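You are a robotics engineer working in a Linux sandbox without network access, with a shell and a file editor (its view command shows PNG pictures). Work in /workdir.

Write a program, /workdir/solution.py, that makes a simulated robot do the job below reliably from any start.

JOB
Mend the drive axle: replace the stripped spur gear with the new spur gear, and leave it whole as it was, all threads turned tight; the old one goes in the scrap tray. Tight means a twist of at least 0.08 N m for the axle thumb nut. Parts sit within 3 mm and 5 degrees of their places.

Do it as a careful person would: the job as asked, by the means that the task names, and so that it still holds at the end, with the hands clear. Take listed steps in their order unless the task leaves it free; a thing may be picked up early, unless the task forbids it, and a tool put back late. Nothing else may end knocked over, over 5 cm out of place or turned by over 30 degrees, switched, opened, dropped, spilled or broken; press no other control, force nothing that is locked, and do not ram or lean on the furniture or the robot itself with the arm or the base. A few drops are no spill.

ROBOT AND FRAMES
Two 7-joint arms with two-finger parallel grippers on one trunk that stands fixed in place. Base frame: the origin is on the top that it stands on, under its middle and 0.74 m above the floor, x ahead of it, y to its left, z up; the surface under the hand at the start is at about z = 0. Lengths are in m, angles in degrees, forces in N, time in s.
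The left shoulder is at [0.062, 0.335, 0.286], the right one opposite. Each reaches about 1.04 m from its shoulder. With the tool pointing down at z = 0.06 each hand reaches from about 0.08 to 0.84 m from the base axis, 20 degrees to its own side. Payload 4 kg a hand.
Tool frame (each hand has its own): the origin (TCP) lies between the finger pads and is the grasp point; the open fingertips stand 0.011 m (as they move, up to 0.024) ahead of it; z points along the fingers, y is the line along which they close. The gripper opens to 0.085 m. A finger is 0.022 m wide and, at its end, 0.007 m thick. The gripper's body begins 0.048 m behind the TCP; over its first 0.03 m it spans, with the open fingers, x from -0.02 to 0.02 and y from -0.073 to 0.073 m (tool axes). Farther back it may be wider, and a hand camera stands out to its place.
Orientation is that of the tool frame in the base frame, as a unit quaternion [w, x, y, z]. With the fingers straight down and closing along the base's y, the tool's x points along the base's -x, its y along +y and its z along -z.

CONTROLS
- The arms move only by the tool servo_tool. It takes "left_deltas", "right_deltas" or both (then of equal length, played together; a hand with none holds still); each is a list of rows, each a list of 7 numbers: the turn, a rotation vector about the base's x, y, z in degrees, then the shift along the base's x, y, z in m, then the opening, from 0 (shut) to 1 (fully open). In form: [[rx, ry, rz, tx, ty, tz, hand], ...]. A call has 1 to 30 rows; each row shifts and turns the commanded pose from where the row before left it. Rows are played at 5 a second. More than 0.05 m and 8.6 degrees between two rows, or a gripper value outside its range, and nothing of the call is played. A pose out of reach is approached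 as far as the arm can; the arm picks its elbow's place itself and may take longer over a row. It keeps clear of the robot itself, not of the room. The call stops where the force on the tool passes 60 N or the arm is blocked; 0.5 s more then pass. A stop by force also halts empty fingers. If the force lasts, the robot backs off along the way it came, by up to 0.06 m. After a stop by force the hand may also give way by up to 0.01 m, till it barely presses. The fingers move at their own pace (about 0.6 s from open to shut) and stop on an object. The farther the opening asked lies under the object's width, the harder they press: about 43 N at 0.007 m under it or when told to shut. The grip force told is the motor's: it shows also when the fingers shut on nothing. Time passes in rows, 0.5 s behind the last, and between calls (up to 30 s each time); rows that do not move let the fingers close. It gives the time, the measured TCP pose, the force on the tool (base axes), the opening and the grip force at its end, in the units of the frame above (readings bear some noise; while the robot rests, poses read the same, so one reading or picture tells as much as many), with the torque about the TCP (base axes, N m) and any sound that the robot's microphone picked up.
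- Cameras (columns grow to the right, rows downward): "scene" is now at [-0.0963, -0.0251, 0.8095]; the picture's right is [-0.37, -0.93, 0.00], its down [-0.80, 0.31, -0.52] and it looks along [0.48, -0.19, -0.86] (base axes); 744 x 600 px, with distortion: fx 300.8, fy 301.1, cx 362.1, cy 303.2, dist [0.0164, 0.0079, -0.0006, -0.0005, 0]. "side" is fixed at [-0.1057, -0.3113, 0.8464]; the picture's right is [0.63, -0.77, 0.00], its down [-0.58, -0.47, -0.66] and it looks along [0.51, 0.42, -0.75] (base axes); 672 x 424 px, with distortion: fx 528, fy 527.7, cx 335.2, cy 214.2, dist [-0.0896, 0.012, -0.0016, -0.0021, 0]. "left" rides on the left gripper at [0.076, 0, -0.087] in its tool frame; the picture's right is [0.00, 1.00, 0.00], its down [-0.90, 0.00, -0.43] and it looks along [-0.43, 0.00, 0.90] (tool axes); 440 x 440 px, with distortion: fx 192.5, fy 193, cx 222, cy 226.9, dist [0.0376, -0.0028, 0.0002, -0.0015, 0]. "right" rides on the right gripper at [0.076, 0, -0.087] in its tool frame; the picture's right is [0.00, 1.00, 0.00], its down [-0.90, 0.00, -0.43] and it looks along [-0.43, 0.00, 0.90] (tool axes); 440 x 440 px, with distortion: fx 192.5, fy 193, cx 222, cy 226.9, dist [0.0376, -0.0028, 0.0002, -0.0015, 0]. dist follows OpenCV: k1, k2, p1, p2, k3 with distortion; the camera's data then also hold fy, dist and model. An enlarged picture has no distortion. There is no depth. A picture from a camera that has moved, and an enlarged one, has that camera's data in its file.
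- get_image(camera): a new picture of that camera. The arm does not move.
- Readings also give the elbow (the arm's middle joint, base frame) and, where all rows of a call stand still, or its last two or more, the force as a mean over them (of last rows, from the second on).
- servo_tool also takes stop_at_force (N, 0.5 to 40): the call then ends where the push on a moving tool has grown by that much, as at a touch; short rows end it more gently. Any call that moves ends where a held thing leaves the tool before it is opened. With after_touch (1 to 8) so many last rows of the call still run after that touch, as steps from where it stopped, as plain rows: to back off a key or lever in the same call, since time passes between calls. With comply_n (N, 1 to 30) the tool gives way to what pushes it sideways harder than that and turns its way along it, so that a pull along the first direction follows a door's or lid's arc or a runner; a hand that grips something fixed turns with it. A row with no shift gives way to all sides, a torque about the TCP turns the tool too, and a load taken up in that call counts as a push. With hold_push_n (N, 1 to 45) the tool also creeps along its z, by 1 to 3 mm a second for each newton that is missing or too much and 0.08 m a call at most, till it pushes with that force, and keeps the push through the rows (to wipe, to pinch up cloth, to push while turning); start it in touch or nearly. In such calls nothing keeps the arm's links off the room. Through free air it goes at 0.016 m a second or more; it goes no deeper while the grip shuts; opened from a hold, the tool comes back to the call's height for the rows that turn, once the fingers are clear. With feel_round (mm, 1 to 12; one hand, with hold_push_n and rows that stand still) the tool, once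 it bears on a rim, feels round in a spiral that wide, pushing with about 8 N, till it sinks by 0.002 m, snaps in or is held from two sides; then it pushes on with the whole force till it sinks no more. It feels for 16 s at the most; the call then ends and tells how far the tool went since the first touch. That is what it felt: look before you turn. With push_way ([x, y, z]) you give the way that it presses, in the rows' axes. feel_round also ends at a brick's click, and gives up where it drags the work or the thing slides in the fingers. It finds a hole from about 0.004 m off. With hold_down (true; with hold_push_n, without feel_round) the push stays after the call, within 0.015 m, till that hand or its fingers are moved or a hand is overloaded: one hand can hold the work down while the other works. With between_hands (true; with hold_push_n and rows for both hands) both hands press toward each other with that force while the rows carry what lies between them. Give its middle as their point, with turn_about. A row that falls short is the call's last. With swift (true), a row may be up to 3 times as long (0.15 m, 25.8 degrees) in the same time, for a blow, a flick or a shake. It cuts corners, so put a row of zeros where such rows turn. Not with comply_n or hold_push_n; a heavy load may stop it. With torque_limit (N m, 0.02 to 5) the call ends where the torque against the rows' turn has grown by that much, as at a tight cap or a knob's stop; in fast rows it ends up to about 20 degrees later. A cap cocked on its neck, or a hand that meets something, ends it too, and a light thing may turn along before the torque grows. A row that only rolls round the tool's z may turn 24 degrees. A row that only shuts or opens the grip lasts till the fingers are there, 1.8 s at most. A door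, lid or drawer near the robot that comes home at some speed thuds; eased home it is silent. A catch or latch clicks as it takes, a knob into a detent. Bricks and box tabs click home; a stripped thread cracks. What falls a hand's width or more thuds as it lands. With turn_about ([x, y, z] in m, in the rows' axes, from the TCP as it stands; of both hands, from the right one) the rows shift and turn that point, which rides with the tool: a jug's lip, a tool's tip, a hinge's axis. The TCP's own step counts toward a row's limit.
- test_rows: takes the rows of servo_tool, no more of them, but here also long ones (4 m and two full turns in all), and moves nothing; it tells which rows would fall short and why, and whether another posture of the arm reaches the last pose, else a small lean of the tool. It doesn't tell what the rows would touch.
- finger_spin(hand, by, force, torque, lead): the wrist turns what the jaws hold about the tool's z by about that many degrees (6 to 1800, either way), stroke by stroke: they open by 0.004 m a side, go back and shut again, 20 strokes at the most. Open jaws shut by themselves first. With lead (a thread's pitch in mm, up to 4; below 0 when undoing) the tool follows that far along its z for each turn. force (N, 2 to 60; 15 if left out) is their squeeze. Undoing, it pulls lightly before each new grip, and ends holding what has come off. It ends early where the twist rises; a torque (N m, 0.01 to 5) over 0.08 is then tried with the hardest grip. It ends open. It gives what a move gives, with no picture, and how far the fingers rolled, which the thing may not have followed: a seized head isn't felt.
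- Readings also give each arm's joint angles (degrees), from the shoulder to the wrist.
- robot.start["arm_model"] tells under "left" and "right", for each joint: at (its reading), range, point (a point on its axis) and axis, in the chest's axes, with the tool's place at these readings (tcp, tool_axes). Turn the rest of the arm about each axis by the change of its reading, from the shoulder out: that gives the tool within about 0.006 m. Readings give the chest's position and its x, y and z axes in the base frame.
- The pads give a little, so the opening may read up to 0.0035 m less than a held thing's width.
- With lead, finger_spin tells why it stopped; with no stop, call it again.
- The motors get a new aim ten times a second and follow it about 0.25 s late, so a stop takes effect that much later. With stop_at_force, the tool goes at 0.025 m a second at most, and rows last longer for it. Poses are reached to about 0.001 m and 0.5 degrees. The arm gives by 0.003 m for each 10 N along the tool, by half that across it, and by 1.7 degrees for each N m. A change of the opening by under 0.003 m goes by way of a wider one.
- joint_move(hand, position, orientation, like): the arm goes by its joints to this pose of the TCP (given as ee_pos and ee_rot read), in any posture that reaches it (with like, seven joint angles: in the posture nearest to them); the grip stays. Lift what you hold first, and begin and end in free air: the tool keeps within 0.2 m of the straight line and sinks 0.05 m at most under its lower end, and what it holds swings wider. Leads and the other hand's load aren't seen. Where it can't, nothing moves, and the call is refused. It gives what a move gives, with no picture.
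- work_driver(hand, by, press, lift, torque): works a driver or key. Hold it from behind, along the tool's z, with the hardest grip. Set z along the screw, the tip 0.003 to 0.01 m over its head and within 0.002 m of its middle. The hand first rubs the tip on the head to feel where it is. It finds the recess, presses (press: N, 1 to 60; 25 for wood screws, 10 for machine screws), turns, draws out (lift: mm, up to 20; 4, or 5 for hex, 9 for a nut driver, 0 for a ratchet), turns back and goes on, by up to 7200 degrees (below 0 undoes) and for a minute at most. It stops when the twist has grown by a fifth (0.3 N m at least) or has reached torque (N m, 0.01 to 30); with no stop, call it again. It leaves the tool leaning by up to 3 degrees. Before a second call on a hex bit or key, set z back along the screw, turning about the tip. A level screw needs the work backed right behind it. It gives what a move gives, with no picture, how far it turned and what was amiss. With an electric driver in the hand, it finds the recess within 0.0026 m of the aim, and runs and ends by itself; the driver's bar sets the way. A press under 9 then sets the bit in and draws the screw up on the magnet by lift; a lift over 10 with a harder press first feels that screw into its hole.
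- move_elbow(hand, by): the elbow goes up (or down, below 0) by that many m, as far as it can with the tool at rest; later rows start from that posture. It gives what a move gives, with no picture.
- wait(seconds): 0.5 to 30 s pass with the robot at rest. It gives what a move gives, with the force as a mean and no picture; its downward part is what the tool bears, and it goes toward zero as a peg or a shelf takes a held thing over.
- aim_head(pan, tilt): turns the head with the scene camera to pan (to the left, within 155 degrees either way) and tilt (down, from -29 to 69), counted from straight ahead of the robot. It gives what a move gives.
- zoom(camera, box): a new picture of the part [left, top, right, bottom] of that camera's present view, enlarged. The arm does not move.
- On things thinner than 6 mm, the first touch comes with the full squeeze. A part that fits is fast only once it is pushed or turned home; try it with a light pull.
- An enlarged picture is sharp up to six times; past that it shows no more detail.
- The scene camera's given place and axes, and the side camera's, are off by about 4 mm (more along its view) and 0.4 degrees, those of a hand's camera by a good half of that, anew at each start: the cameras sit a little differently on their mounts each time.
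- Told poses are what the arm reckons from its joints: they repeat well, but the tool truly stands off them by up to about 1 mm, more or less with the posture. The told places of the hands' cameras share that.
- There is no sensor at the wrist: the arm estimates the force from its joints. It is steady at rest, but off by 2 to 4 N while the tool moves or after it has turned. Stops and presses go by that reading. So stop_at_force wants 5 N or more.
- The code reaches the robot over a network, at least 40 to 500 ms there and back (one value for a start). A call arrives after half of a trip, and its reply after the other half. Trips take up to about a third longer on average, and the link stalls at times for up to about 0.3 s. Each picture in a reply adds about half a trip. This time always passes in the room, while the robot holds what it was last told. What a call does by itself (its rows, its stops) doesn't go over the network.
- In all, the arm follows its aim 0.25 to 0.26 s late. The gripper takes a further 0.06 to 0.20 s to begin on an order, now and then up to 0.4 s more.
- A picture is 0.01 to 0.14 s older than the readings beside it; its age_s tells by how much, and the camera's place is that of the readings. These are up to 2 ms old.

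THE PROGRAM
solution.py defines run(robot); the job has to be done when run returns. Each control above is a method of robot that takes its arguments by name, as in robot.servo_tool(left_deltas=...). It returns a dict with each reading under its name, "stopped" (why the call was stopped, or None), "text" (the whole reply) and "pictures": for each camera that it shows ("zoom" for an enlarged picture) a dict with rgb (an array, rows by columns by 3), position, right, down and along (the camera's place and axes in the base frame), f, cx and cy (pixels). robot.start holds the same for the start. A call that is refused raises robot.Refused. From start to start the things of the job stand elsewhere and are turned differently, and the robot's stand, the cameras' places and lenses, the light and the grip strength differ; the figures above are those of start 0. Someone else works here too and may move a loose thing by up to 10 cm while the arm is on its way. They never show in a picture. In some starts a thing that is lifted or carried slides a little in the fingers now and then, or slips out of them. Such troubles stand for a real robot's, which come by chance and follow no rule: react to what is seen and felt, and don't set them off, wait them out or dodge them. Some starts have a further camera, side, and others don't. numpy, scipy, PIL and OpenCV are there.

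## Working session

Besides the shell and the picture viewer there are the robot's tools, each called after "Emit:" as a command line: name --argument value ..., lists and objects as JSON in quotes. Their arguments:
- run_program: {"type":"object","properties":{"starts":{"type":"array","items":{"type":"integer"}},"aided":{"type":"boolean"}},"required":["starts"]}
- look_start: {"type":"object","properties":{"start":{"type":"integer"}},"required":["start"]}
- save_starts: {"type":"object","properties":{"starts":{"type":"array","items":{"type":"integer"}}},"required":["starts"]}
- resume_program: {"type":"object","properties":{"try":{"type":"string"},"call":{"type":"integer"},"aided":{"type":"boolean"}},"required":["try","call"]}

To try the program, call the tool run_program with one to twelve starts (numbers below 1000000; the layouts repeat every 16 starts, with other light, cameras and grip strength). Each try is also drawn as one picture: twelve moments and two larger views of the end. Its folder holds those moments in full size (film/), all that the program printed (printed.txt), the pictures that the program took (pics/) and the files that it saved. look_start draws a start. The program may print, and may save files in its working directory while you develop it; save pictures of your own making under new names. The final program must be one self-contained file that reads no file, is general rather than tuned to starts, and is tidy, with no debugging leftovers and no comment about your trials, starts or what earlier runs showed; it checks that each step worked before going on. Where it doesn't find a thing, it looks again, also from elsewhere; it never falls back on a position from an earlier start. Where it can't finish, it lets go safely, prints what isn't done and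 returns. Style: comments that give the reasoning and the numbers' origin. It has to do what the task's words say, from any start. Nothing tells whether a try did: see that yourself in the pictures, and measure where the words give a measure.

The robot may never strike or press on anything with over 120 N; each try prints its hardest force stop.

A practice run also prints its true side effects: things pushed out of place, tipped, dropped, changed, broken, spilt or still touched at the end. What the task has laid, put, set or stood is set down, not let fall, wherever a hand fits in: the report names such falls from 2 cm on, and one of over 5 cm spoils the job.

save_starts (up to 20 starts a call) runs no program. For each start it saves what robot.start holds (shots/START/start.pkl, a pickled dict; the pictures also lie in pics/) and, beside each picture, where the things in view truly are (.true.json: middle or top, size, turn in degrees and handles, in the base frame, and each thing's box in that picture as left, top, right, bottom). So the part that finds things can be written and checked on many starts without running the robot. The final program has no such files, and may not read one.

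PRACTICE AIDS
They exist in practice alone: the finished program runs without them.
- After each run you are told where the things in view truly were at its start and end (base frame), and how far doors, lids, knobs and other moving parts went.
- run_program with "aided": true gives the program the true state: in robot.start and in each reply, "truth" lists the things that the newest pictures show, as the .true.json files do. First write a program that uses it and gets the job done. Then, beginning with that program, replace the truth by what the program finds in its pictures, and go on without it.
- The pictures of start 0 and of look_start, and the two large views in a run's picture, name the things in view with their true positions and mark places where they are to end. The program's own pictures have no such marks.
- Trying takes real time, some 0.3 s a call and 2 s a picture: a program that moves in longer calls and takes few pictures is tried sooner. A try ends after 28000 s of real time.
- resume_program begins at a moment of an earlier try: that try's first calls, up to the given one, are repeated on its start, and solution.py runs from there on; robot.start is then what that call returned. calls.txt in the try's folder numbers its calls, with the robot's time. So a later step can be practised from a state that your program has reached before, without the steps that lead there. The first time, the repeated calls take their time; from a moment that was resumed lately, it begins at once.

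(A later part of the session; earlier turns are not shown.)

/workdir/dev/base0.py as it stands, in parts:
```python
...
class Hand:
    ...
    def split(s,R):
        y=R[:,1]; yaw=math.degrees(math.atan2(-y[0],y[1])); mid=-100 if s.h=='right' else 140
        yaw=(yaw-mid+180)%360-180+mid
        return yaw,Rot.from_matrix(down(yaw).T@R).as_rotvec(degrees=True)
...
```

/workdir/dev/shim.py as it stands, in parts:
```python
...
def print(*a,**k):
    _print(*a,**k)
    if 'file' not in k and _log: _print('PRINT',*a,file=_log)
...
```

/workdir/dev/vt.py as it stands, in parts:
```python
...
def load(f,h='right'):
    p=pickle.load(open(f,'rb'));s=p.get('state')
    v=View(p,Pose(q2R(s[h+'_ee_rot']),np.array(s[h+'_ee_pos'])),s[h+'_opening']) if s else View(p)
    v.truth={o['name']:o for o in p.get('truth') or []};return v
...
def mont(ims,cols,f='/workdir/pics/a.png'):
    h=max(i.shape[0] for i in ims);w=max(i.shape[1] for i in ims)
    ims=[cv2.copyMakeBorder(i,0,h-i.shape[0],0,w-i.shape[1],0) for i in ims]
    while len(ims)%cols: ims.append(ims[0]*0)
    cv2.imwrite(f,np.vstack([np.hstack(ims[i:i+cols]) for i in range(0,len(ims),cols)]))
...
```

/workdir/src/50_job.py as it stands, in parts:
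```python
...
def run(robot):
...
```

```bash
cd /workdir && sed -n 331,740p src/50_job.py
```

```text
        arm.settle()
        if arm.lower(tool.origin[2]) and arm.aim.origin[2] > tool.origin[2] + 4 * MM:
            raise Trouble("something is in the fingers' way")

    def grip(self, part, pose, grip):
        """Shut the fingers on a part; the opening tells whether they have it."""
        self.arm.fingers(grip.width - 0.01)  # 7 mm under its width gives the full squeeze
        if abs(self.arm.opening - grip.width) > 3 * MM:
            raise Trouble(f"the fingers missed the {part.name}")
        self.held, self.hold = part, self.arm.tool.inverse().then(pose)
        self.square = tilt_of(self.hold.axes) > 172
        self.loose.pop(part, None)

    def carried(self):
        return self.arm.tool.then(self.hold)

    def check_hold(self):
        """See how the part now sits in the fingers; it may have slid."""
        arm, shape = self.arm, self.held.shape
        if not arm.gripping:
            raise Trouble(f"the {self.held.name} slipped out")
        view = arm.look(middle_of(shape, self.carried()), shape.radius + 0.014)
        expected = view.tool.then(self.hold)
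        fit, leaning = (locate(shape, view, expected, 8 * MM, False, lean) for lean in (0.01, 4))
        # A single picture tells a lean to about 2 degrees only; less than that is left alone.
        if tilt_of(expected.axes.T @ leaning.pose.axes) > 2.5 and leaning.match > fit.match:
            fit = leaning
        LOG("hold", self.held.name, round(fit.match, 2), view.tool.inverse().then(fit.pose).origin / MM, "was", self.hold.origin / MM, "axis", np.degrees((view.tool.axes.T @ leaning.pose.axes)[:2, 2]), fit is leaning)
        # A fainter match will do where it only confirms that the part has stayed in its place.
        stayed = np.linalg.norm(fit.pose.origin - expected.origin) < 3 * MM
        seen = fit.match > MATCH_IN_HAND - 0.1 * stayed
        if seen:
            self.hold = view.tool.inverse().then(fit.pose)
        self.square = seen and tilt_of(self.hold.axes) > 168  # over the axle the hand can lean by 12 degrees

    def release(self, play=PLAY):
        """The fingers open a little first: a part that has yet to settle is guided between them."""
        width = self.arm.opening
        for gap in (4 * MM, play):
            self.arm.fingers(width + gap)
        self.held = None
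        self.arm.rise()

    def pull_off(self, part, pose):
        """Draw a part up and off the shaft."""
        arm = self.arm
        self.spins.setdefault(part.shape, heading(pose.axes[:, 0]))
        if part is NUT:
            self.unscrew(pose)
        else:
            tool = (self.gear_grasp(part, pose) if part.shape is GEAR_SHAPE
                    else grasp(part.grip, pose, arm.outward(pose.origin)))
            arm.fingers(part.grip.width + PLAY)
            arm.travel(tool)
            self.reach_down(tool, part.shape.height + 4 * MM)
            arm.settle()
            self.grip(part, pose, part.grip)
        clear = arm.aim.shifted(max(TIP + 8 * MM - self.carried().origin[2], MM) * Z)
        if part is WHEEL:
            self.draw_off_hub(clear)
        else:
            self.draw(clear)

    def draw(self, tool):
        """Move the held part along the shaft, without forcing it."""
        if self.arm.move(tool, 5 * MM, 25):
            raise Trouble(f"the {self.held.name} sticks on the axle")

    def draw_off_hub(self, tool):
        """Held 1 mm off centre, the wheel drags the hub up with it by the hub's spigot.

        So it is stirred round just over that spigot, 7 mm long, and the hub slides back as the
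        wheel passes the centre.  From the top, the camera sees whether the hub has stayed.
        """
        arm, hub = self.arm, self.axle.at_height(HUB.seat)
        low = arm.aim.shifted(0.01 * Z)
        for _ in range(4):
            self.draw(low)
            arm.stir()
            self.draw(tool)
            if has_colour(HUB, arm.look(hub.origin, 0.03), hub):
                return
        raise Trouble("the hub comes up with the wheel")

    def gear_grasp(self, part, pose):
        """Upright, the palm would meet the shaft before the fingers were round the gear.

        Leaning by 24 degrees, it passes 0.01 m beside it.  The same lean must do in the tray.
        """
        self.survey()
        self.bench.clear(pose.origin, 0.05)
        self.bench.clear(self.tray.origin, 0.05)
        plans = []
        for lean in (24, -24):
            here = [grasp(part.grip, pose, self.arm.outward(pose.origin) + twist, lean) for twist in TWISTS]
            there = self.tray_plans(part, here[0].inverse().then(pose))
            plans += [(cost + (lean < 0), [first, second]) for first in here for cost, [second] in there]
        return self.choose(plans, part.grip.width + PLAY)

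    def bench_grasp(self, part, pose):
        """The grip and the tool's pose for a loose part: one that lets it be stood up, if need be."""
        tilt = tilt_of(pose.axes)
        grip = FLANGE if part is HUB and tilt > 45 else part.grip
        floor = self.floor_at(pose.origin)[2] + (grip.waist - grip.depth if tilt < 5 else MM)
        yaws = [self.arm.outward(pose.origin) + twist for twist in TWISTS]
        if 5 < tilt < 175:  # the fingers must close across its axis
            yaws = [heading(pose.axes[:, 2]), heading(-pose.axes[:, 2])]
        plans = []
        for yaw in yaws:
            for lean in LEANS:
                tool = grasp(grip, pose, yaw, lean, floor)
                needed = lean_of(pose.axes[:, 2] @ tool.axes)
                short = abs(needed - feasible(needed))
                cost = short / 3 if short <= RIGHTS_ITSELF else 25 + max(short - 90, 0)
                cost += 15 * (abs(needed) > 5)  # it would have to be set down and gripped anew
                plans.append((cost + (abs(lean) + abs(needed)) / 6 + (lean / 40) ** 2, [tool]))
        return grip, self.choose(plans, grip.width + PLAY)

    def pick_up(self, part, pose):
        """Take a part from the bench, looking again at each stage in case it has been moved."""
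        arm, shape = self.arm, part.shape
        place = self.floor_at(middle_of(shape, pose))
        self.survey(pose.place(shape.hull))
        self.bench.clear(place, shape.radius + 0.01)
        try:
            _, above = self.bench_grasp(part, Pose(UPRIGHT, place))
        except OutOfReach:
            return False
        arm.fingers(part.grip.width + 2 * PLAY)
        arm.travel(above)
        self.descend(above.shifted((0.045 + shape.radius) * Z))  # clear of it, however it lies
        pose = self.study(part, rests(part, place))
        if pose and apart(middle_of(shape, pose), place) > 0.008:  # at the search's border a wrong pose may win
            pose = self.study(part, rests(part, self.floor_at(middle_of(shape, pose))))
        if pose is None:
            return False
        self.loose[part] = pose
        grip, tool = self.bench_grasp(part, pose)
        arm.fingers(grip.width + PLAY)
        if swing(tool, above) > 20:
            arm.travel(tool)
        clear = np.ptp(pose.place(shape.hull)[:, 2]) + 4 * MM
        self.descend(tool.shifted(clear * Z))
        seen = self.study(part, [pose])
        if seen is None:
            return False
        self.reach_down(tool.shifted(at(middle_of(shape, seen) - middle_of(shape, pose), 0)), clear)
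        self.grip(part, seen, grip)
        arm.move(arm.aim.shifted(0.015 * Z), 0.01)
        return True

    def fetch(self, part):
        """Get a part into the hand from wherever it is."""
        if self.held is part or (part in self.loose and self.pick_up(part, self.loose[part])):
            return
        pose = None if part in self.loose else self.on_axle(part)
        if pose:
            return self.pull_off(part, pose)
        for pose in self.sightings(part):
            if self.pick_up(part, pose):
                return

    # Putting

    def standing_lean(self):
        """The tool's lean at which the held part is upright."""
        return lean_of(self.hold.axes[:, 2])

    def laying(self, part, hold, point, twist, lean):
        """The tool's pose at which a part so held, or a finger beside it, comes to bear at a point."""
        axes = attitude(self.arm.outward(point) + twist, lean)
        tool = resting(part.shape, axes @ hold.axes, point).then(hold.inverse())
        corner = tool.origin[2] + fingertip(part.grip.width) * axes[2, 2] - HALF_FINGER * abs(axes[2, 0])
        return tool.shifted(max(point[2] - corner, 0) * Z)

    def set_down(self, tool, play=PLAY):
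        """Lower the held part till it bears, and only then let go."""
        arm, part = self.arm, self.held
        self.descend(tool.shifted(0.036 * Z))  # even the wheel may have been moved there meanwhile
        if not arm.lower(tool.origin[2] - 0.012) or arm.aim.origin[2] > tool.origin[2] + 0.012:
            raise Trouble(f"the {part.name} does not come to rest")
        if not arm.gripping:
            raise Trouble(f"the {part.name} slipped out")
        self.loose[part] = self.carried()
        self.release(play)

    def free_spots(self, radius, count):
        """Places on bare bench, near the axle but clear of all that is tall, each with its cost."""
        self.survey()
        bench = self.bench
        # Wanted: 0.035 m round the part for the fingers, 0.09 m for the gripper's body, an easy reach.
        cost = 30 * (distances(self.axle.origin) + 30 * np.maximum(radius + 0.035 - bench.room, 0)
                     + 4 * np.maximum(0.09 - depth_in(bench.heights < 0.1), 0)
                     + 15 * np.maximum(np.abs(distances(self.arm.shoulder) - 0.48) - 0.14, 0))
        for _ in range(count):
            cell = np.unravel_index(np.argmin(cost), cost.shape)
            yield cost[cell], GRID[cell]
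            cost[distances(GRID[cell]) < 0.04] = np.inf

    def set_aside(self, part):
        """Stand a part on the bench.  One that cannot be turned that far at once is laid on its side."""
        self.fetch(part)
        self.check_hold()
        needed = self.standing_lean()
        on_side = abs(needed - feasible(needed)) > RIGHTS_ITSELF + 5
        lean = feasible(needed - on_side * math.copysign(ON_SIDE, needed))
        plans = []
        for cost, spot in self.free_spots(part.shape.radius, 4 if self.square else 14):
            for twist in TWISTS:
                tool = self.laying(part, self.hold, spot, twist, lean)
                plans.append((cost + 20 * on_side, [tool]))
                if on_side:  # it should point where the hand has room to lean over it next
                    laid = tool.then(self.hold)
                    plans += [(cost, [tool, grasp(part.grip, laid, heading(way * laid.axes[:, 2]), -40 * way, MM)])
                              for way in (1, -1)]
        tool = self.choose(plans, self.arm.opening + PLAY)
        self.arm.travel(tool)
        self.set_down(tool)

    def tray_plans(self, part, hold):
        """Flat and in the middle is best, but close to the shoulder the arm needs some leeway."""
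        middle = at(self.tray.origin, TRAY_FLOOR)
        out, flat = turn(Z, self.arm.outward(middle)) @ X * MM, lean_of(hold.axes[:, 2])
        return [(abs(off) + shift / 3, [self.laying(part, hold, middle + shift * out, twist, flat + off)])
                for twist in TWISTS for off in (0, -10, 10, -20, 20) for shift in (0, 12)]

    def scrap(self, part):
        """Lay a part in the middle of the scrap tray, unless it lies there already."""
        arm = self.arm
        if part in self.loose and self.scrapped():
            return
        self.fetch(part)
        self.check_hold()
        self.find_tray(self.survey())
        self.bench.clear(self.tray.origin, 0.05)
        tool = self.choose(self.tray_plans(part, self.hold), arm.opening + PLAY)
        arm.travel(tool)
        arm.rest()
        tray = spot_tray(arm.look(self.tray.origin, 0.18), self.carried().place(part.shape.hull))
        if tray is None:
            raise Trouble("the scrap tray is no longer there")
        tool, self.tray = tool.shifted(tray.origin - self.tray.origin), tray
        arm.travel(tool)
        self.set_down(tool, 8 * MM)  # opened wider, the fingers' linkages would meet the rim
        if not self.scrapped():
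            raise Trouble(f"the {part.name} does not lie in the tray")

    def scrapped(self):
        """Whether a look from above shows a gear flat on the tray's floor."""
        self.find_tray(self.view_from_above(self.tray.origin))
        fit = locate(FAR_GEAR_SHAPE, self.arm.look(self.tray.origin, 0.08), self.tray.at_height(TRAY_FLOOR), 0.04)
        LOG("scrapped", round(fit.match, 2), self.tray.inverse().place(fit.pose.origin) / MM)
        return fit.match > MATCH_NEARBY and in_tray(self.tray, fit.pose.origin, 0.018)

    def presenting(self, foot):
        """The tool's pose that has the held part upright at a point, with its holes as they were."""
        axes = attitude(self.arm.outward(foot), self.standing_lean())
        shape = self.held.shape
        if shape.period:
            axes = turn(Z, wrap(self.spins[shape] - heading(axes @ self.hold.axes[:, 0]), shape.period)) @ axes
        return Pose(axes, foot - axes @ self.hold.origin)

    def slide_on(self, level):
        """Lower the held part over the shaft till its foot is at this level."""
        arm, part = self.arm, self.held
        start = at(self.axle.origin, TIP + 8 * MM)
        arm.travel(self.presenting(start))
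        for _ in range(2):  # the second look catches a slide during the first correction
            self.check_hold()
            if not self.square:
                raise Trouble(f"the {part.name} sits askew in the fingers")
            arm.move(self.presenting(start), 0.01)
            arm.settle()
        # The palm must stay over the shaft's tip, so a gear slides the last few millimetres alone.
        lowest = TIP - PALM + 1.5 * MM
        for _ in range(5):  # it may catch on the tip, the shaft's shoulder or the part beneath
            arm.lower(max(lowest, arm.tool.origin[2] + level - 6 * MM - self.carried().origin[2]))
            self.check_hold()
            LOG("slide_on", part.name, round((self.carried().origin[2] - level) / MM, 1), (self.carried().origin - self.axle.origin)[:2] / MM)
            if self.carried().origin[2] < level + 2.5 * MM or arm.tool.origin[2] < lowest + 1.5 * MM:
                return
            arm.feel()
        self.square = False  # the next attempt is to begin with a new grip
        raise Trouble(f"the {part.name} does not go onto the axle")

    def seated(self, part, level):
        pose = self.on_axle(part)
        return pose is not None and pose.origin[2] < level + TOLERANCE

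    def mount(self, part):
        """Put a part on the axle, and see that it sits at its height."""
        level = THREAD_START if part is NUT else part.seat
        if self.held or part in self.loose or not self.seated(part, level):
            for _ in range(6):
                self.fetch(part)
                if self.square:
                    break
                self.set_aside(part)
            else:
                raise Trouble(f"the {part.name} cannot be stood up")
            self.slide_on(level)
            self.release()
            if not self.seated(part, level):
                raise Trouble(f"the {part.name} is not seated")
        if part is NUT:
            self.screw_on()

    # The thread

    def reach_nut(self, pose, twist):
        """Set the open fingers round the nut, with the wrist turned back by half a stroke."""
        if pose is None:
            raise Trouble("the nut is not on the axle")
        self.arm.fingers(NUT.grip.width + PLAY)
        self.reach_down(grasp(NUT.grip, pose, self.arm.outward(pose.origin) + twist), NUT_SHAPE.height + 3 * MM)
        self.arm.settle()

    def unscrew(self, pose):
        """Turn the nut till it comes away in the fingers, centring them anew every 2.5 turns."""
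        arm = self.arm
        for _ in range(8):
            self.reach_nut(pose, -60)
            hold = arm.tool.inverse().then(pose)
            if "come off" in arm.spin(-900, lead=-PITCH, force=25):
                return self.grip(NUT, arm.tool.then(hold), NUT.grip)
            pose = self.on_axle(NUT)
        raise Trouble("the nut does not come off")

    def screw_on(self):
        """Run the nut down.  It is tight once it sits at its height and twice resists the torque."""
        pose, resisted = self.on_axle(NUT), 0
        for _ in range(9):
            self.reach_nut(pose, 60)
            stopped = self.arm.spin(90 if resisted else 900, lead=PITCH, force=20, torque=TIGHT)
            resisted = resisted + 1 if "torque" in stopped else 0
            pose = self.on_axle(NUT)
            if resisted == 2:
                if pose is None or pose.origin[2] > NUT.seat + TOLERANCE / 2:
                    self.fetch(NUT)
                    raise Trouble("the nut jammed before it was home")
                return
        raise Trouble("the nut does not become tight")

    # The whole

    def recover(self):
        """Get clear after a trouble; a part that is still in the fingers stays there."""
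        arm = self.arm
        if arm is None:
            return
        self.shunned += [self.chosen] if self.chosen else []
        arm.rest()
        if self.held and not arm.gripping:
            self.held, self.lost_at = None, arm.tool
        if self.held is None:
            arm.fingers(arm.opening + PLAY / 2)
        arm.rise()

    def persist(self, step, *parts):
        """Do a step, with up to five further attempts; these avoid the poses that have failed."""
        self.chosen, self.shunned = None, []
        for left in range(5, -1, -1):
            try:
                if left < 5:
                    self.recover()
                return step(*parts)
            except (Trouble, self.robot.Refused) as trouble:
                if not left:
                    raise
                print(f"Trying again: {trouble}.")

    def steps(self):
        return [("find the axle", self.prepare), ("find the new gear and the scrap tray", self.take_stock),
                *((f"take off the {part.name}", self.set_aside, part) for part in (NUT, CONE, WHEEL, HUB)),
                ("lay the stripped gear in the scrap tray", self.scrap, OLD_GEAR),
                *((f"put on the {part.name}", self.mount, part) for part in (NEW_GEAR, HUB, WHEEL, CONE, NUT)),
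                ("see that the stripped gear is still in the tray", self.scrap, OLD_GEAR)]

    def withdraw(self):
        """Put down what is still held, and raise the hand clear of the work."""
        if self.held:
            self.set_aside(self.held)
        if self.arm:
            self.recover()
            self.arm.rise(0.28)


def run(robot):
    job = Job(robot)
    steps = job.steps()
    try:
        while steps:
            LOG("=====", steps[0][0])
            job.persist(*steps[0][1:])
            steps.pop(0)
        print("The axle is mended and the stripped gear lies in the scrap tray.")
    except Exception as fault:  # whatever it is, the hand must still let go safely
        print(f"Stopped: {fault}. Not done: {'; '.join(step[0] for step in steps)}.")
        LOG(traceback.format_exc())
    try:
        job.persist(job.withdraw)
    except (Trouble, robot.Refused) as trouble:
        print(f"The hand is not clear: {trouble}.")
```

```bash
cd /workdir && ls runs/027_start22739 runs/027_start22739/film; cat runs/027_start22739/printed.txt; tail -60 runs/027_start22739/calls.txt | cut -c1-200; ls runs/027_start22739/pics | tail -30
```

```text
runs/027_start22739:
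calls.txt
film
film.png
pics
printed.txt
solution.py

runs/027_start22739/film:
00_0s.png
01_23s.png
02_34s.png
03_52s.png
04_72s.png
05_143s.png
06_171s.png
07_252s.png
08_336s.png
09_395s.png
10_439s.png
11_489s.png
Trying again: the arm did not get there (stopped in row 5 (left hand): the held thing left the tool; the commanded pose is now the measured one).
Trying again: the place is out of reach.
Trying again: the place is out of reach.
Trying again: the place is out of reach.
Trying again: the place is out of reach.
Stopped: the place is out of reach. Not done: take off the thrust cone; take off the foam wheel; take off the drive hub; lay the stripped gear in the scrap tray; put on the new gear; put on the drive hub; put on the foam wheel; put on the thrust cone; put on the thumb nut; see that the stripped gear is still in the tray.
103 382.6 s servo_tool
104 384.5 s servo_tool
105 385.8 s servo_tool
106 386.2 s zoom
107 387.8 s servo_tool
108 392.0 s joint_move
109 392.5 s zoom
110 394.5 s zoom
111 400.2 s joint_move
112 401.5 s servo_tool
113 401.9 s test_rows
114 403.7 s servo_tool
115 407.6 s servo_tool
116 412.3 s servo_tool
117 413.6 s servo_tool
118 414.0 s zoom
119 416.2 s servo_tool
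120 417.8 s servo_tool
121 419.5 s servo_tool
122 419.9 s zoom
123 421.7 s test_rows
124 423.2 s servo_tool
125 424.3 s servo_tool
126 429.1 s servo_tool
127 430.4 s servo_tool
128 430.8 s zoom
129 433.0 s servo_tool
130 434.5 s servo_tool
131 436.3 s servo_tool
132 436.8 s zoom
133 438.6 s test_rows
134 440.1 s servo_tool
135 441.2 s servo_tool
136 446.0 s servo_tool
137 447.3 s servo_tool
138 447.7 s zoom
139 449.8 s servo_tool
140 451.4 s servo_tool
141 453.1 s servo_tool
142 453.5 s zoom
143 455.3 s test_rows
144 456.8 s servo_tool
145 457.9 s servo_tool
146 462.7 s servo_tool
147 464.0 s servo_tool
148 464.4 s zoom
149 466.5 s servo_tool
150 468.0 s servo_tool
151 469.7 s servo_tool
152 470.2 s zoom
153 472.0 s test_rows
154 473.5 s servo_tool
155 474.6 s servo_tool
156 479.3 s servo_tool
157 480.6 s servo_tool
158 481.1 s zoom
159 483.1 s servo_tool
160 484.7 s servo_tool
161 486.4 s servo_tool
162 488.4 s servo_tool
105_zoom.json
105_zoom.png
117_zoom.json
117_zoom.png
118_zoom.json
118_zoom.png
128_zoom.json
128_zoom.png
131_zoom.json
131_zoom.png
132_zoom.json
132_zoom.png
141_zoom.json
141_zoom.png
146_zoom.json
146_zoom.png
152_zoom.json
152_zoom.png
156_zoom.json
156_zoom.png
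163_zoom.json
163_zoom.png
167_zoom.json
167_zoom.png
174_zoom.json
174_zoom.png
178_zoom.json
178_zoom.png
184_zoom.json
184_zoom.png
```

View /workdir/runs/027_start22739/film.png

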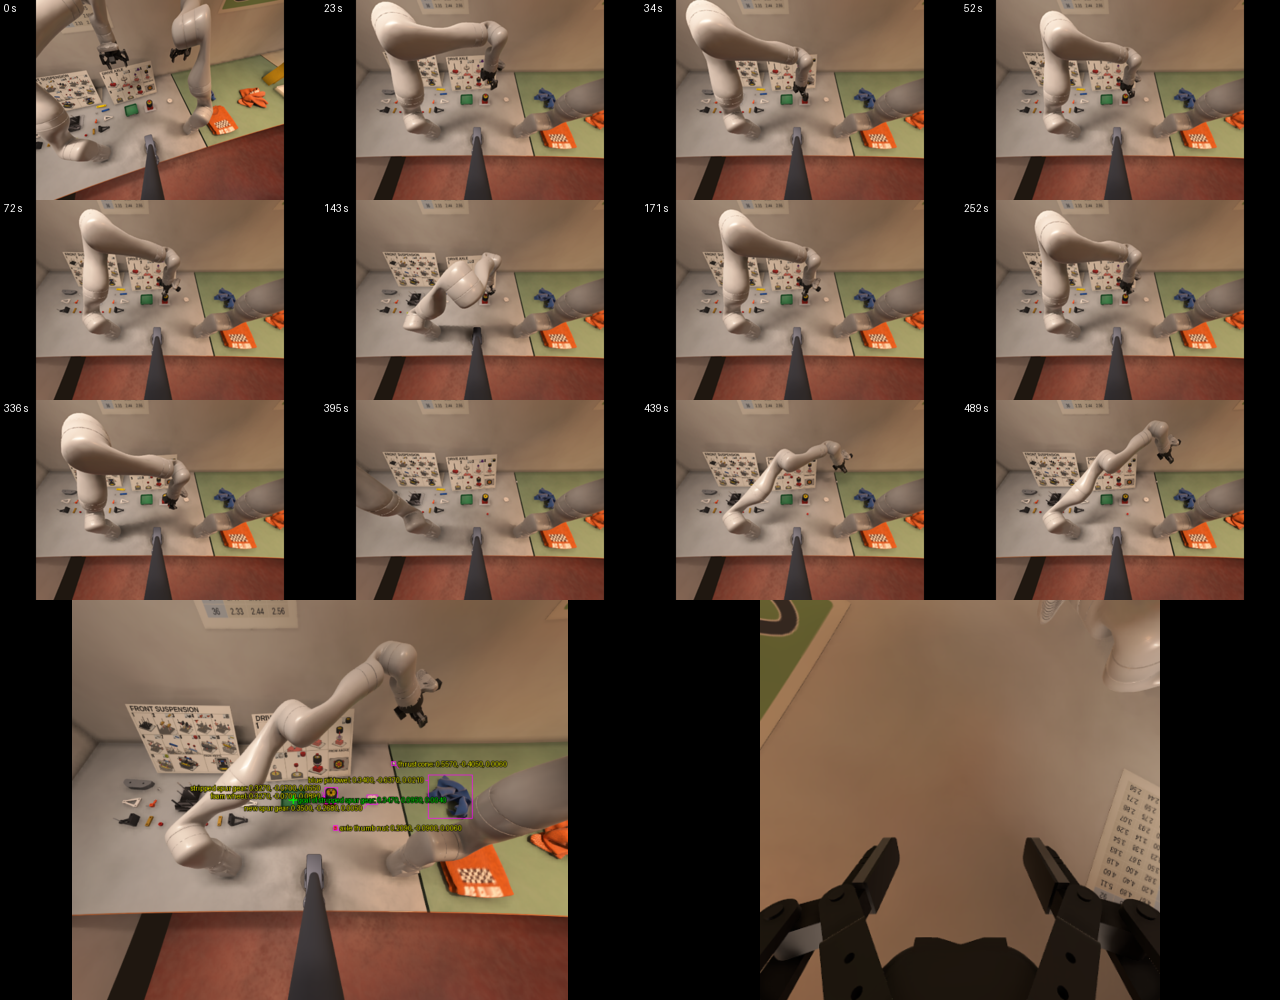

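```bash
cd /workdir && ls runs/027_start22739/pics | grep png | tr '\n' ' '; sed -n 60,112p runs/027_start22739/calls.txt | tr '\n' ';'; cat dev/mont.py; cat dev/build.py; cat dev/shim.py; cat dev/ed.py; cat dev/lg.sh; ls dev
```

```text
000_left.png 000_right.png 000_scene.png 000_side.png 005_scene.png 006_zoom.png 007_zoom.png 015_zoom.png 018_zoom.png 023_zoom.png 027_zoom.png 031_zoom.png 037_zoom.png 058_zoom.png 075_zoom.png 091_zoom.png 092_zoom.png 105_zoom.png 117_zoom.png 118_zoom.png 128_zoom.png 131_zoom.png 132_zoom.png 141_zoom.png 146_zoom.png 152_zoom.png 156_zoom.png 163_zoom.png 167_zoom.png 174_zoom.png 178_zoom.png 184_zoom.png 60 259.8 s servo_tool;61 261.4 s servo_tool;62 262.9 s servo_tool;63 264.4 s servo_tool;64 266.9 s servo_tool;65 268.4 s servo_tool;66 269.9 s servo_tool;67 271.5 s servo_tool;68 315.5 s finger_spin;69 316.9 s servo_tool;70 323.8 s servo_tool;71 327.7 s servo_tool;72 328.1 s zoom;73 328.9 s zoom;74 330.9 s test_rows;75 332.0 s servo_tool;76 336.5 s servo_tool;77 338.4 s servo_tool;78 343.7 s servo_tool;79 345.4 s servo_tool;80 346.9 s servo_tool;81 349.2 s servo_tool;82 350.9 s servo_tool;83 352.7 s servo_tool;84 354.0 s servo_tool;85 354.4 s zoom;86 356.4 s servo_tool;87 357.6 s servo_tool;88 358.9 s servo_tool;89 360.4 s servo_tool;90 361.9 s servo_tool;91 363.4 s servo_tool;92 366.1 s servo_tool;93 367.6 s servo_tool;94 369.4 s servo_tool;95 371.7 s servo_tool;96 372.1 s zoom;97 372.9 s zoom;98 374.8 s test_rows;99 375.9 s servo_tool;100 378.0 s servo_tool;101 379.3 s servo_tool;102 380.9 s servo_tool;103 382.6 s servo_tool;104 384.5 s servo_tool;105 385.8 s servo_tool;106 386.2 s zoom;107 387.8 s servo_tool;108 392.0 s joint_move;109 392.5 s zoom;110 394.5 s zoom;111 400.2 s joint_move;112 401.5 s servo_tool;import sys,cv2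,numpy as np
out=sys.argv[1]; cols=int(sys.argv[2]); fs=sys.argv[3:]
size=None
if fs[0].startswith('s='): size=int(fs[0][2:]); fs=fs[1:]
ims=[cv2.imread(f) for f in fs]
h,w=ims[0].shape[:2]
if size: h,w=int(h*size/w),size
ims=[cv2.resize(i,(w,h),interpolation=cv2.INTER_AREA if i.shape[1]>w else cv2.INTER_CUBIC) for i in ims]
for i,f in zip(ims,fs): cv2.putText(i,f.replace('runs/','').replace('pics/','').replace('.png','')[-34:],(3,12),0,0.4,(0,255,255),1)
while len(ims)%cols: ims.append(ims[0]*0)
cv2.imwrite(out,np.vstack([np.hstack(ims[i:i+cols]) for i in range(0,len(ims),cols)]))
import glob,sys,re
s=''.join(open(f).read() for f in sorted(glob.glob('/workdir/src/*.py')))
if 'final' in sys.argv: s=re.sub(r'(?m)^\s*LOG\(.*\n','',s) if 0 else ''.join(l for l in s.splitlines(True) if not l.lstrip().startswith('LOG('))
else:
    s+=open('/workdir/dev/shim.py').read()
    for f in sys.argv[1:]: s+='\n'+open(f).read()
open('/workdir/solution.py','w').write(s);compile(s,'solution.py','exec');print(s.count('\n'),'lines')

# ---- dev shim
import base64,sys,pickle,traceback,time
np.set_printoptions(precision=2,suppress=True,linewidth=220)
_log=None
def LOG(*a):
    print(*a,file=_log or sys.stdout)
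class Proxy:
    def __init__(s,r): s._r=r;s.start=r.start;s.Refused=r.Refused;s.last=r.start;s.n=0;s.truth={};s.job=None
    def __getattr__(s,name):
        def call(**kw):
            s.n+=1
            try: r=getattr(s._r,name)(**kw)
            except s.Refused as e: LOG('  !REFUSED',name,e);s.n-=1;raise
            h=s.job.arm.side if s.job and s.job.arm else 'left'
            if name=='zoom':
                z=dict(r['pictures']['zoom']);z['camera']=kw['camera'];z['truth']=r.get('truth')
                z['state']={k:v for k,v in s.last.items() if k not in('pictures','arm_model')}
                j=s.job
                if j and j.arm: z['mount']=j.arm.mount;z['axle']=tuple(j.axle);z['head_error']=j.head_error
                who=sys._getframe(3).f_code.co_name
                z['rgb']=None;pickle.dump(z,open(f'v{s.n:03d}_{who}.pkl','wb'));cv2.imwrite(f'v{s.n:03d}_{who}.png',r['pictures']['zoom']['rgb'][:,:,::-1])
                LOG(f'  #{s.n} zoom',kw['camera'],who)
                for o in r.get('truth') or []:
                    if 'centre' in o:
                        t=(o['centre'],o.get('yaw'),o.get('tilt'))
                        if s.truth.get(o['name'])!=t and any(k in o['name'] for k in('gear','hub','wheel','cone','axle','tray')): LOG('      TRUE',o['name'],*t)
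                        s.truth[o['name']]=t
            elif name=='test_rows':
                s.n-=0
                if 'short' in r['text']: LOG(f'  #{s.n} test',r['text'][:150])
            elif 'clock' in r:
                s.last=r;h=kw.get('hand',h)
                extra=[l for l in r['text'].split('\n') if not l.startswith(('clock','left_','right_','chest','head','stopped')) and 'joints allow' not in l]
                fr=sys._getframe(1);who=fr.f_code.co_name if fr.f_code.co_name!='play' else fr.f_back.f_code.co_name
                LOG(f'  #{s.n} {who} t',r['clock'],np.array(r[h+'_ee_pos'])*1000,'F',r[h+'_contact_force'],'o',r[h+'_opening'],'g',r[h+'_grasp_force'],'j',np.round(r[h+'_joint angles']).astype(int),'|',(r['stopped'] or '')[:150],[e[:200] for e in extra] or '')
            return r
        return call
_run=run;_init=Job.__init__
def _init2(self,robot): _init(self,robot);robot.job=self
Job.__init__=_init2
_print=print
def print(*a,**k):
    _print(*a,**k)
    if 'file' not in k and _log: _print('PRINT',*a,file=_log)
def run(robot):
    global _log
    _log=open('log.txt','w',buffering=1)
    try: _run(Proxy(robot))
    except Exception: print(traceback.format_exc()[-900:])
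_persist=Job.persist;_steps=Job.steps;RESUME=None
_P=[NUT,CONE,WHEEL,HUB,OLD_GEAR,NEW_GEAR]
def _t(p): return None if p is None else (p.axes.tolist(),p.origin.tolist())
def _u(p): return None if p is None else Pose(np.array(p[0]),np.array(p[1]))
def _persist2(j,step,*parts):
    j.k=getattr(j,'k',-1)+1
    if j.arm:
        st=dict(k=j.k,centre=j.centre.tolist(),first=base64.b64encode(cv2.imencode('.jpg',j.first_view.rgb,[1,95])[1]).decode(),side=j.arm.side,mount=j.arm.mount.tolist(),he=j.head_error.tolist(),axle=_t(j.axle),tray=_t(j.tray),
            loose={p.name:_t(v) for p,v in j.loose.items()},spins={p.name:j.spins[p.shape] for p in _P if p.shape in j.spins})
        open(f'state{j.k:02d}_call{j.robot.n}.py','w').write(f'RESUME={st!r}\nRESUME["n"]={j.robot.n}\n')
    return _persist(j,step,*parts)
def _steps2(j):
    s=_steps(j);r=RESUME
    if not r: return s
    j.k=r['k']-1;j.arm=[a for a in j.arms if a.side==r['side']][0];j.arm.mount=np.array(r['mount']);j.head_error=np.array(r['he']);j.axle=_u(r['axle']);j.tray=_u(r['tray'])
    j.arm.grip=min(j.arm.opening,WIDEST);j.robot.n=r['n']+4
    for p in _P:
        if p.name in r['loose']: j.loose[p]=_u(r['loose'][p.name])
        if p.name in r['spins']: j.spins[p.shape]=r['spins'][p.name]
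    j.centre=np.array(r['centre']);v=j.survey();j.first_view=View(dict(rgb=cv2.imdecode(np.frombuffer(base64.b64decode(r['first']),'uint8'),1),f=v.f,cx=v.centre[0],cy=v.centre[1],position=v.eye,right=v.axes[:,0],down=v.axes[:,1],along=v.axes[:,2]))
    return s[r['k']:]
Job.persist=_persist2;Job.steps=_steps2;_run2=run
def run(robot):
    if RESUME:
        r=robot.wait(seconds=0.5);r['pictures']={c:robot.get_image(camera=c)['pictures'][c] for c in('left','right','scene')}
        r['arm_model']=robot.start.get('arm_model') or ARM_MODEL;robot.start=r
    _run2(robot)
ARM_MODEL={'left': {'at': [17.08, 8.26, -21.79, 82.94, 2.95, 89.14, 140.94], 'range': [[-175.0, 175.0], [-126.0, 126.0], [-175.0, 175.0], [2.0, 145.0], [-175.0, 175.0], [-117.0, 117.0], [-175.0, 175.0]], 'point': [[0.06, 0.33, -0.1283], [0.0616, 0.3351, 0.0], [0.0923, 0.3324, 0.2082], [0.1172, 0.3185, 0.4168], [0.2759, 0.1833, 0.4149], [0.3585, 0.1169, 0.4137], [0.3588, 0.1161, 0.2463]], 'axis': [[0.0, 0.0, -1.0], [0.2937, 0.9559, 0.0], [0.1373, -0.0422, 0.9896], [0.6238, 0.7798, -0.0533], [0.7805, -0.6251, -0.0107], [0.6251, 0.7805, -0.0018], [0.0022, -0.0041, -1.0]], 'slides': [False, False, False, False, False, False, False], 'tcp': [0.3591, 0.1155, 0.1042], 'tool_axes': [[-1.0, -0.0064, -0.0022], [-0.0064, 1.0, -0.0041], [0.0022, -0.0041, -1.0]]}, 'right': {'at': [-11.24, 16.89, -46.0, 85.71, 12.12, 82.5, 144.77], 'range': [[-175.0, 175.0], [-126.0, 126.0], [-175.0, 175.0], [2.0, 145.0], [-175.0, 175.0], [-117.0, 117.0], [-175.0, 175.0]], 'point': [[0.06, -0.33, -0.1283], [0.059, -0.3353, 0.0], [0.1177, -0.3534, 0.2013], [0.1742, -0.3602, 0.404], [0.3398, -0.2361, 0.3783], [0.4256, -0.1756, 0.3645], [0.4256, -0.1753, 0.1971]], 'axis': [[0.0, 0.0, 1.0], [0.195, 0.9808, 0.0], [-0.2849, 0.0566, -0.9569], [-0.5397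, 0.8155, 0.209], [-0.8112, -0.5701, 0.1297], [-0.5749, 0.8182, 0.0008], [-0.0002, -0.0011, 1.0]], 'slides': [False, False, False, False, False, False, False], 'tcp': [0.4256, -0.1751, 0.055], 'tool_axes': [[-1.0, 0.0023, -0.0002], [0.0023, 1.0, 0.0011], [0.0002, 0.0011, -1.0]]}}
def ed(f,*pairs):
    f='/workdir/src/'+f if '/' not in f else f
    s=open(f).read()
    for a,b in zip(pairs[::2],pairs[1::2]):
        assert s.count(a)==1,(s.count(a),a)
        s=s.replace(a,b)
    open(f,'w').write(s)
#!/bin/bash
# lg.sh run pattern before after count
grep -v " rest t\| settle t\| zoom \|^tray" runs/$1/log.txt | sed 's/ j \[[^]]*\]//; s/; the commanded pose.*//; s/stopped in row/row/; s/(left hand): //; s/the force on the tool changed by as much as was asked/TOUCH/; s/  */ /g' | grep -m${5:-1} -B${3:-10} -A${4:-5} "$2" | cut -c1-${W:-170}
base0.py
build.py
cal1.pkl
cal14.pkl
cal2.pkl
cal4.pkl
cal6.pkl
ed.py
final_a.py
final_b.py
lg.sh
mont.py
ortho.py
p.py
probe_drop.py
probe_move.py
probe_stuck.py
probe_tumble.py
reg.py
regn.py
shim.py
src_018
sumy.py
t1.py
t10.py
t11.py
t2.py
t3.py
t4.py
t5.py
t6.py
t7.py
t8.py
t9.py
vt.py
```

```bash
cd /workdir && R=runs/027_start22739/pics && python dev/mont.py /tmp/m.png 3 s=480 $R/105_zoom.png $R/117_zoom.png $R/118_zoom.png $R/128_zoom.png $R/131_zoom.png $R/132_zoom.png $R/141_zoom.png $R/146_zoom.png $R/152_zoom.png
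```

```text
(no output)
```

View /tmp/m.png

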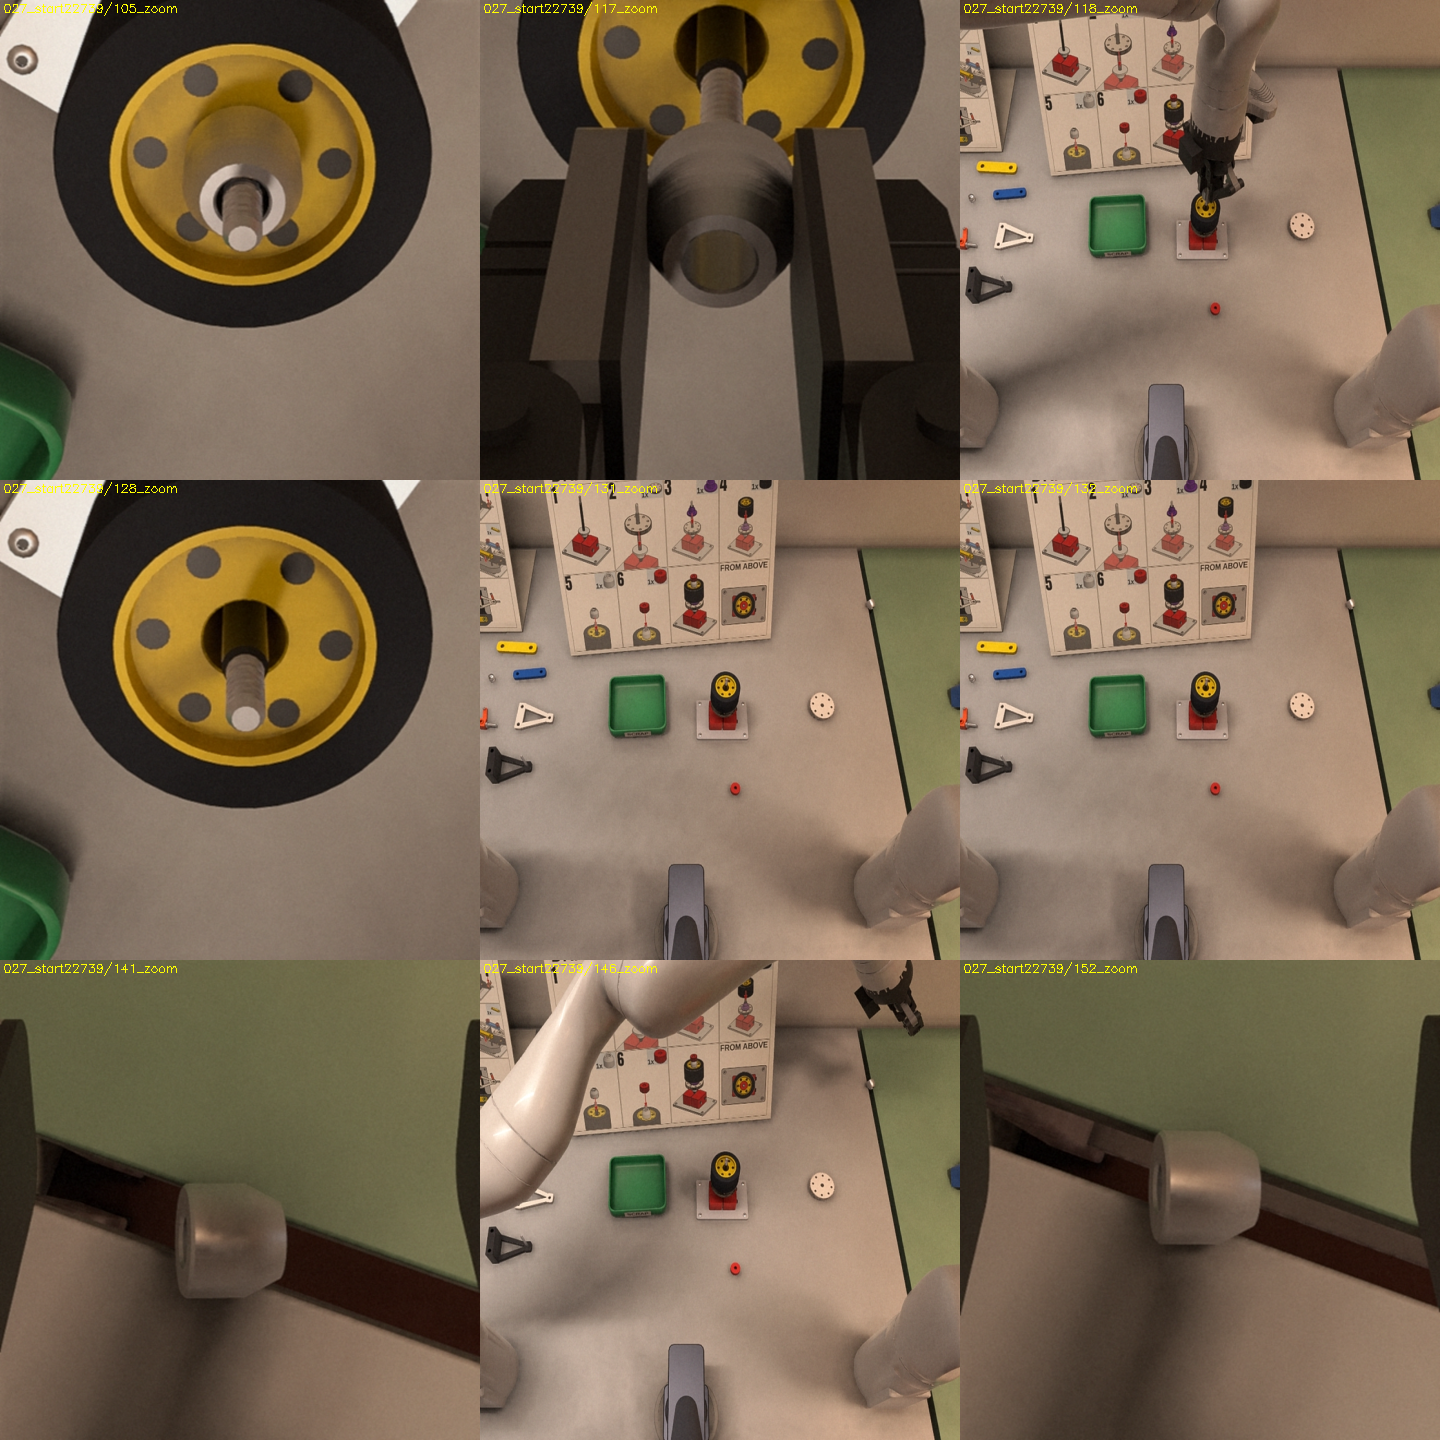

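```bash
cd /workdir && cat dev/probe_drop.py; echo ----; cat dev/probe_tumble.py; echo ----; cat dev/probe_move.py; ls runs | sed 's/_start.*//' | uniq -c | tr '\n' ' '; ls shots | tr '\n' ' '; python - <<'E'
import json,cv2
for n in ('005_scene','006_zoom','007_zoom'):
    print(n,cv2.imread(f'runs/027_start22739/pics/{n}.png').shape,json.load(open(f'runs/027_start22739/pics/{n}.json')))
E
```

```text
_steps3=Job.steps
def _drop(j,part,lean,z):
    a=j.arm
    if j.held is None:
        pose=j.loose[part];j.survey(pose.place(part.shape.hull));j.bench.clear(pose.origin,0.04)
        tool=j.choose([(0,[grasp(part.grip,pose,a.outward(pose.origin)+t,-40,part.grip.waist-part.grip.depth)]) for t in TWISTS],part.grip.width+PLAY)
        a.fingers(part.grip.width+PLAY);a.travel(tool);j.reach_down(tool,part.shape.height+4*MM);j.grip(part,pose,part.grip);a.rise()
    tool=j.choose([(c,[j.laying(part,j.hold,spot,t,lean).shifted(z*Z)]) for c,spot in j.free_spots(0.04,8) for t in TWISTS],0.06)
    a.travel(tool);j.descend(tool);a.fingers(a.opening+0.02);j.held=None;j.lost_at=a.tool;a.rest();a.rest();LOG('DROPPED',part.name,a.tool.origin)
def _right(j,part):
    for _ in range(6):
        j.fetch(part);sq=j.square
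        j.set_aside(part)
        if sq: return
def _steps4(j):
    _steps3(j);out=[]
    for p,l,z in DROPS: out+=[('drop '+p.name,lambda *a:_drop(j,*a),p,l,z),('right '+p.name,lambda p:_right(j,p),p)]
    return out
Job.steps=_steps4
----
_steps3=Job.steps
TN={NUT:'axle thumb nut',CONE:'thrust cone',WHEEL:'foam wheel',HUB:'drive hub',NEW_GEAR:'new spur gear'}
def _drop(j,part,lean,z):
    a=j.arm;pose=j.loose[part]
    j.survey(pose.place(part.shape.hull)).clear(pose.origin,0.04)
    c=np.array(j.robot.truth[TN[part]][0]);pose=Pose(UPRIGHT,at(c,0))
    tool=j.choose([(0,[grasp(part.grip,pose,a.outward(c)+t,-40,part.grip.waist-part.grip.depth)]) for t in TWISTS],part.grip.width+PLAY)
    a.fingers(part.grip.width+PLAY);a.travel(tool);j.reach_down(tool,part.shape.height+4*MM);j.grip(part,pose,part.grip);a.rise();j.check_hold()
    tool=j.choose([(c,[j.laying(spot,t,lean).shifted(z*Z)]) for c,spot in j.free_spots(0.05,8) for t in TWISTS],0.06)
    a.travel(tool);j.set_down(tool)
    j.survey();LOG('DROPPED',part.name,j.robot.truth[TN[part]])
    c=np.array(j.robot.truth[TN[part]][0])
    a.fingers(part.grip.width+2*PLAY)
    for t in (-50,0,50):
        above=grasp(part.grip,Pose(UPRIGHT,at(c,0)),a.outward(c)+t).shifted((0.045+part.shape.radius)*Z)
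        if t==-50: a.travel(above)
        a.move(above);a.rest();a.look(c,part.shape.radius+0.022)
    j.view_from_above(c)
def _steps4(j):
    _steps3(j)
    return [('drop '+p.name,lambda *a:_drop(j,*a),p,l,z) for p,l,z in [(CONE,50,0),(HUB,54,0),(NUT,50,0),(WHEEL,50,0)]]+[('end',lambda:None)]
Job.steps=_steps4
----
_mount=Job.mount;_seen=set();_tp=Job.tray_plans
_OFF={NEW_GEAR:0.07,HUB:0.025,WHEEL:0.03,CONE:0.09,NUT:0.018}
def _mount2(j,part):
    if part not in _seen:
        _seen.add(part);p=j.loose[part];j.survey()
        c=[p.shifted(turn(Z,a)@X*_OFF[part]) for a in range(0,360,30)]
        j.loose[part]=max(c,key=lambda q:min(j.bench.room[cells(q.origin)],0.04)-0.1*apart(q.origin,j.axle.origin))
        LOG('SHIFTED',part.name,p.origin,j.loose[part].origin)
    return _mount(j,part)
Job.mount=_mount2
def _tp2(j,part,hold):
    if j.held and 'tray' not in _seen:
        _seen.add('tray');j.tray=j.tray.shifted(np.array([0.04,-0.05,0]));LOG('SHIFTED tray')
    return _tp(j,part,hold)
Job.tray_plans=_tp2
      1 002       1 003       1 004       1 005       1 006       1 007       6 008       2 009       2 010       4 011       4 012       1 013       1 014       2 015       1 016       1 017      12 018       2 020      12 021       1 022       1 023       1 024       1 025      12 026      12 027 0 1 10 11 12 13 14 15 16 17 2 21 23 24 25 26 27 28 29 3 30 31 4 5 6 7 8 9 005_scene (600, 744, 3) {'position': [-0.095, -0.0001, 0.8061], 'right': [-0.0013, -1.0, 0.0], 'down': [-0.8823, 0.0012, -0.4708], 'along': [0.4708, -0.0006, -0.8823], 'f': 298.1, 'cx': 362.1, 'cy': 303.2, 'fy': 298.4, 'dist': [0.0164, 0.0079, -0.0006, -0.0005, 0], 'model': 'radial', 'age_s': 0.02}
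006_zoom (603, 744, 3) {'position': [-0.095, -0.0001, 0.8061], 'right': [-0.0013, -1.0, 0.0], 'down': [-0.8823, 0.0012, -0.4708], 'along': [0.4708, -0.0006, -0.8823], 'f': 712.1, 'cx': 373.0, 'cy': 277.9, 'age_s': 0.02}
007_zoom (603, 744, 3) {'position': [-0.095, -0.0001, 0.8061], 'right': [-0.0013, -1.0, 0.0], 'down': [-0.8823, 0.0012, -0.4708], 'along': [0.4708, -0.0006, -0.8823], 'f': 719.1, 'cx': 317.2, 'cy': 294.5, 'age_s': 0.032}
```

```bash
cd /workdir && python - <<'E'
import glob,re,subprocess
best={}
for d in sorted(glob.glob('runs/02[167]_start*')):
    s=int(d.split('start')[1]); f=glob.glob(d+'/pics/00[3-9]_scene.png')
    if f: best[s%16]=f[0]
for d in sorted(glob.glob('runs/0*_start*')):
    s=int(d.split('start')[1].split('_')[0]); f=glob.glob(d+'/pics/005_scene.png')
    if f and s%16 not in best: best[s%16]=f[0]
print(sorted(best))
subprocess.run(['python','dev/mont.py','/tmp/m.png','4','s=440']+[best[k] for k in sorted(best)])
E
```

```text
[0, 1, 2, 3, 4, 5, 6, 7, 8, 9, 10, 11, 12, 13, 14, 15]
```

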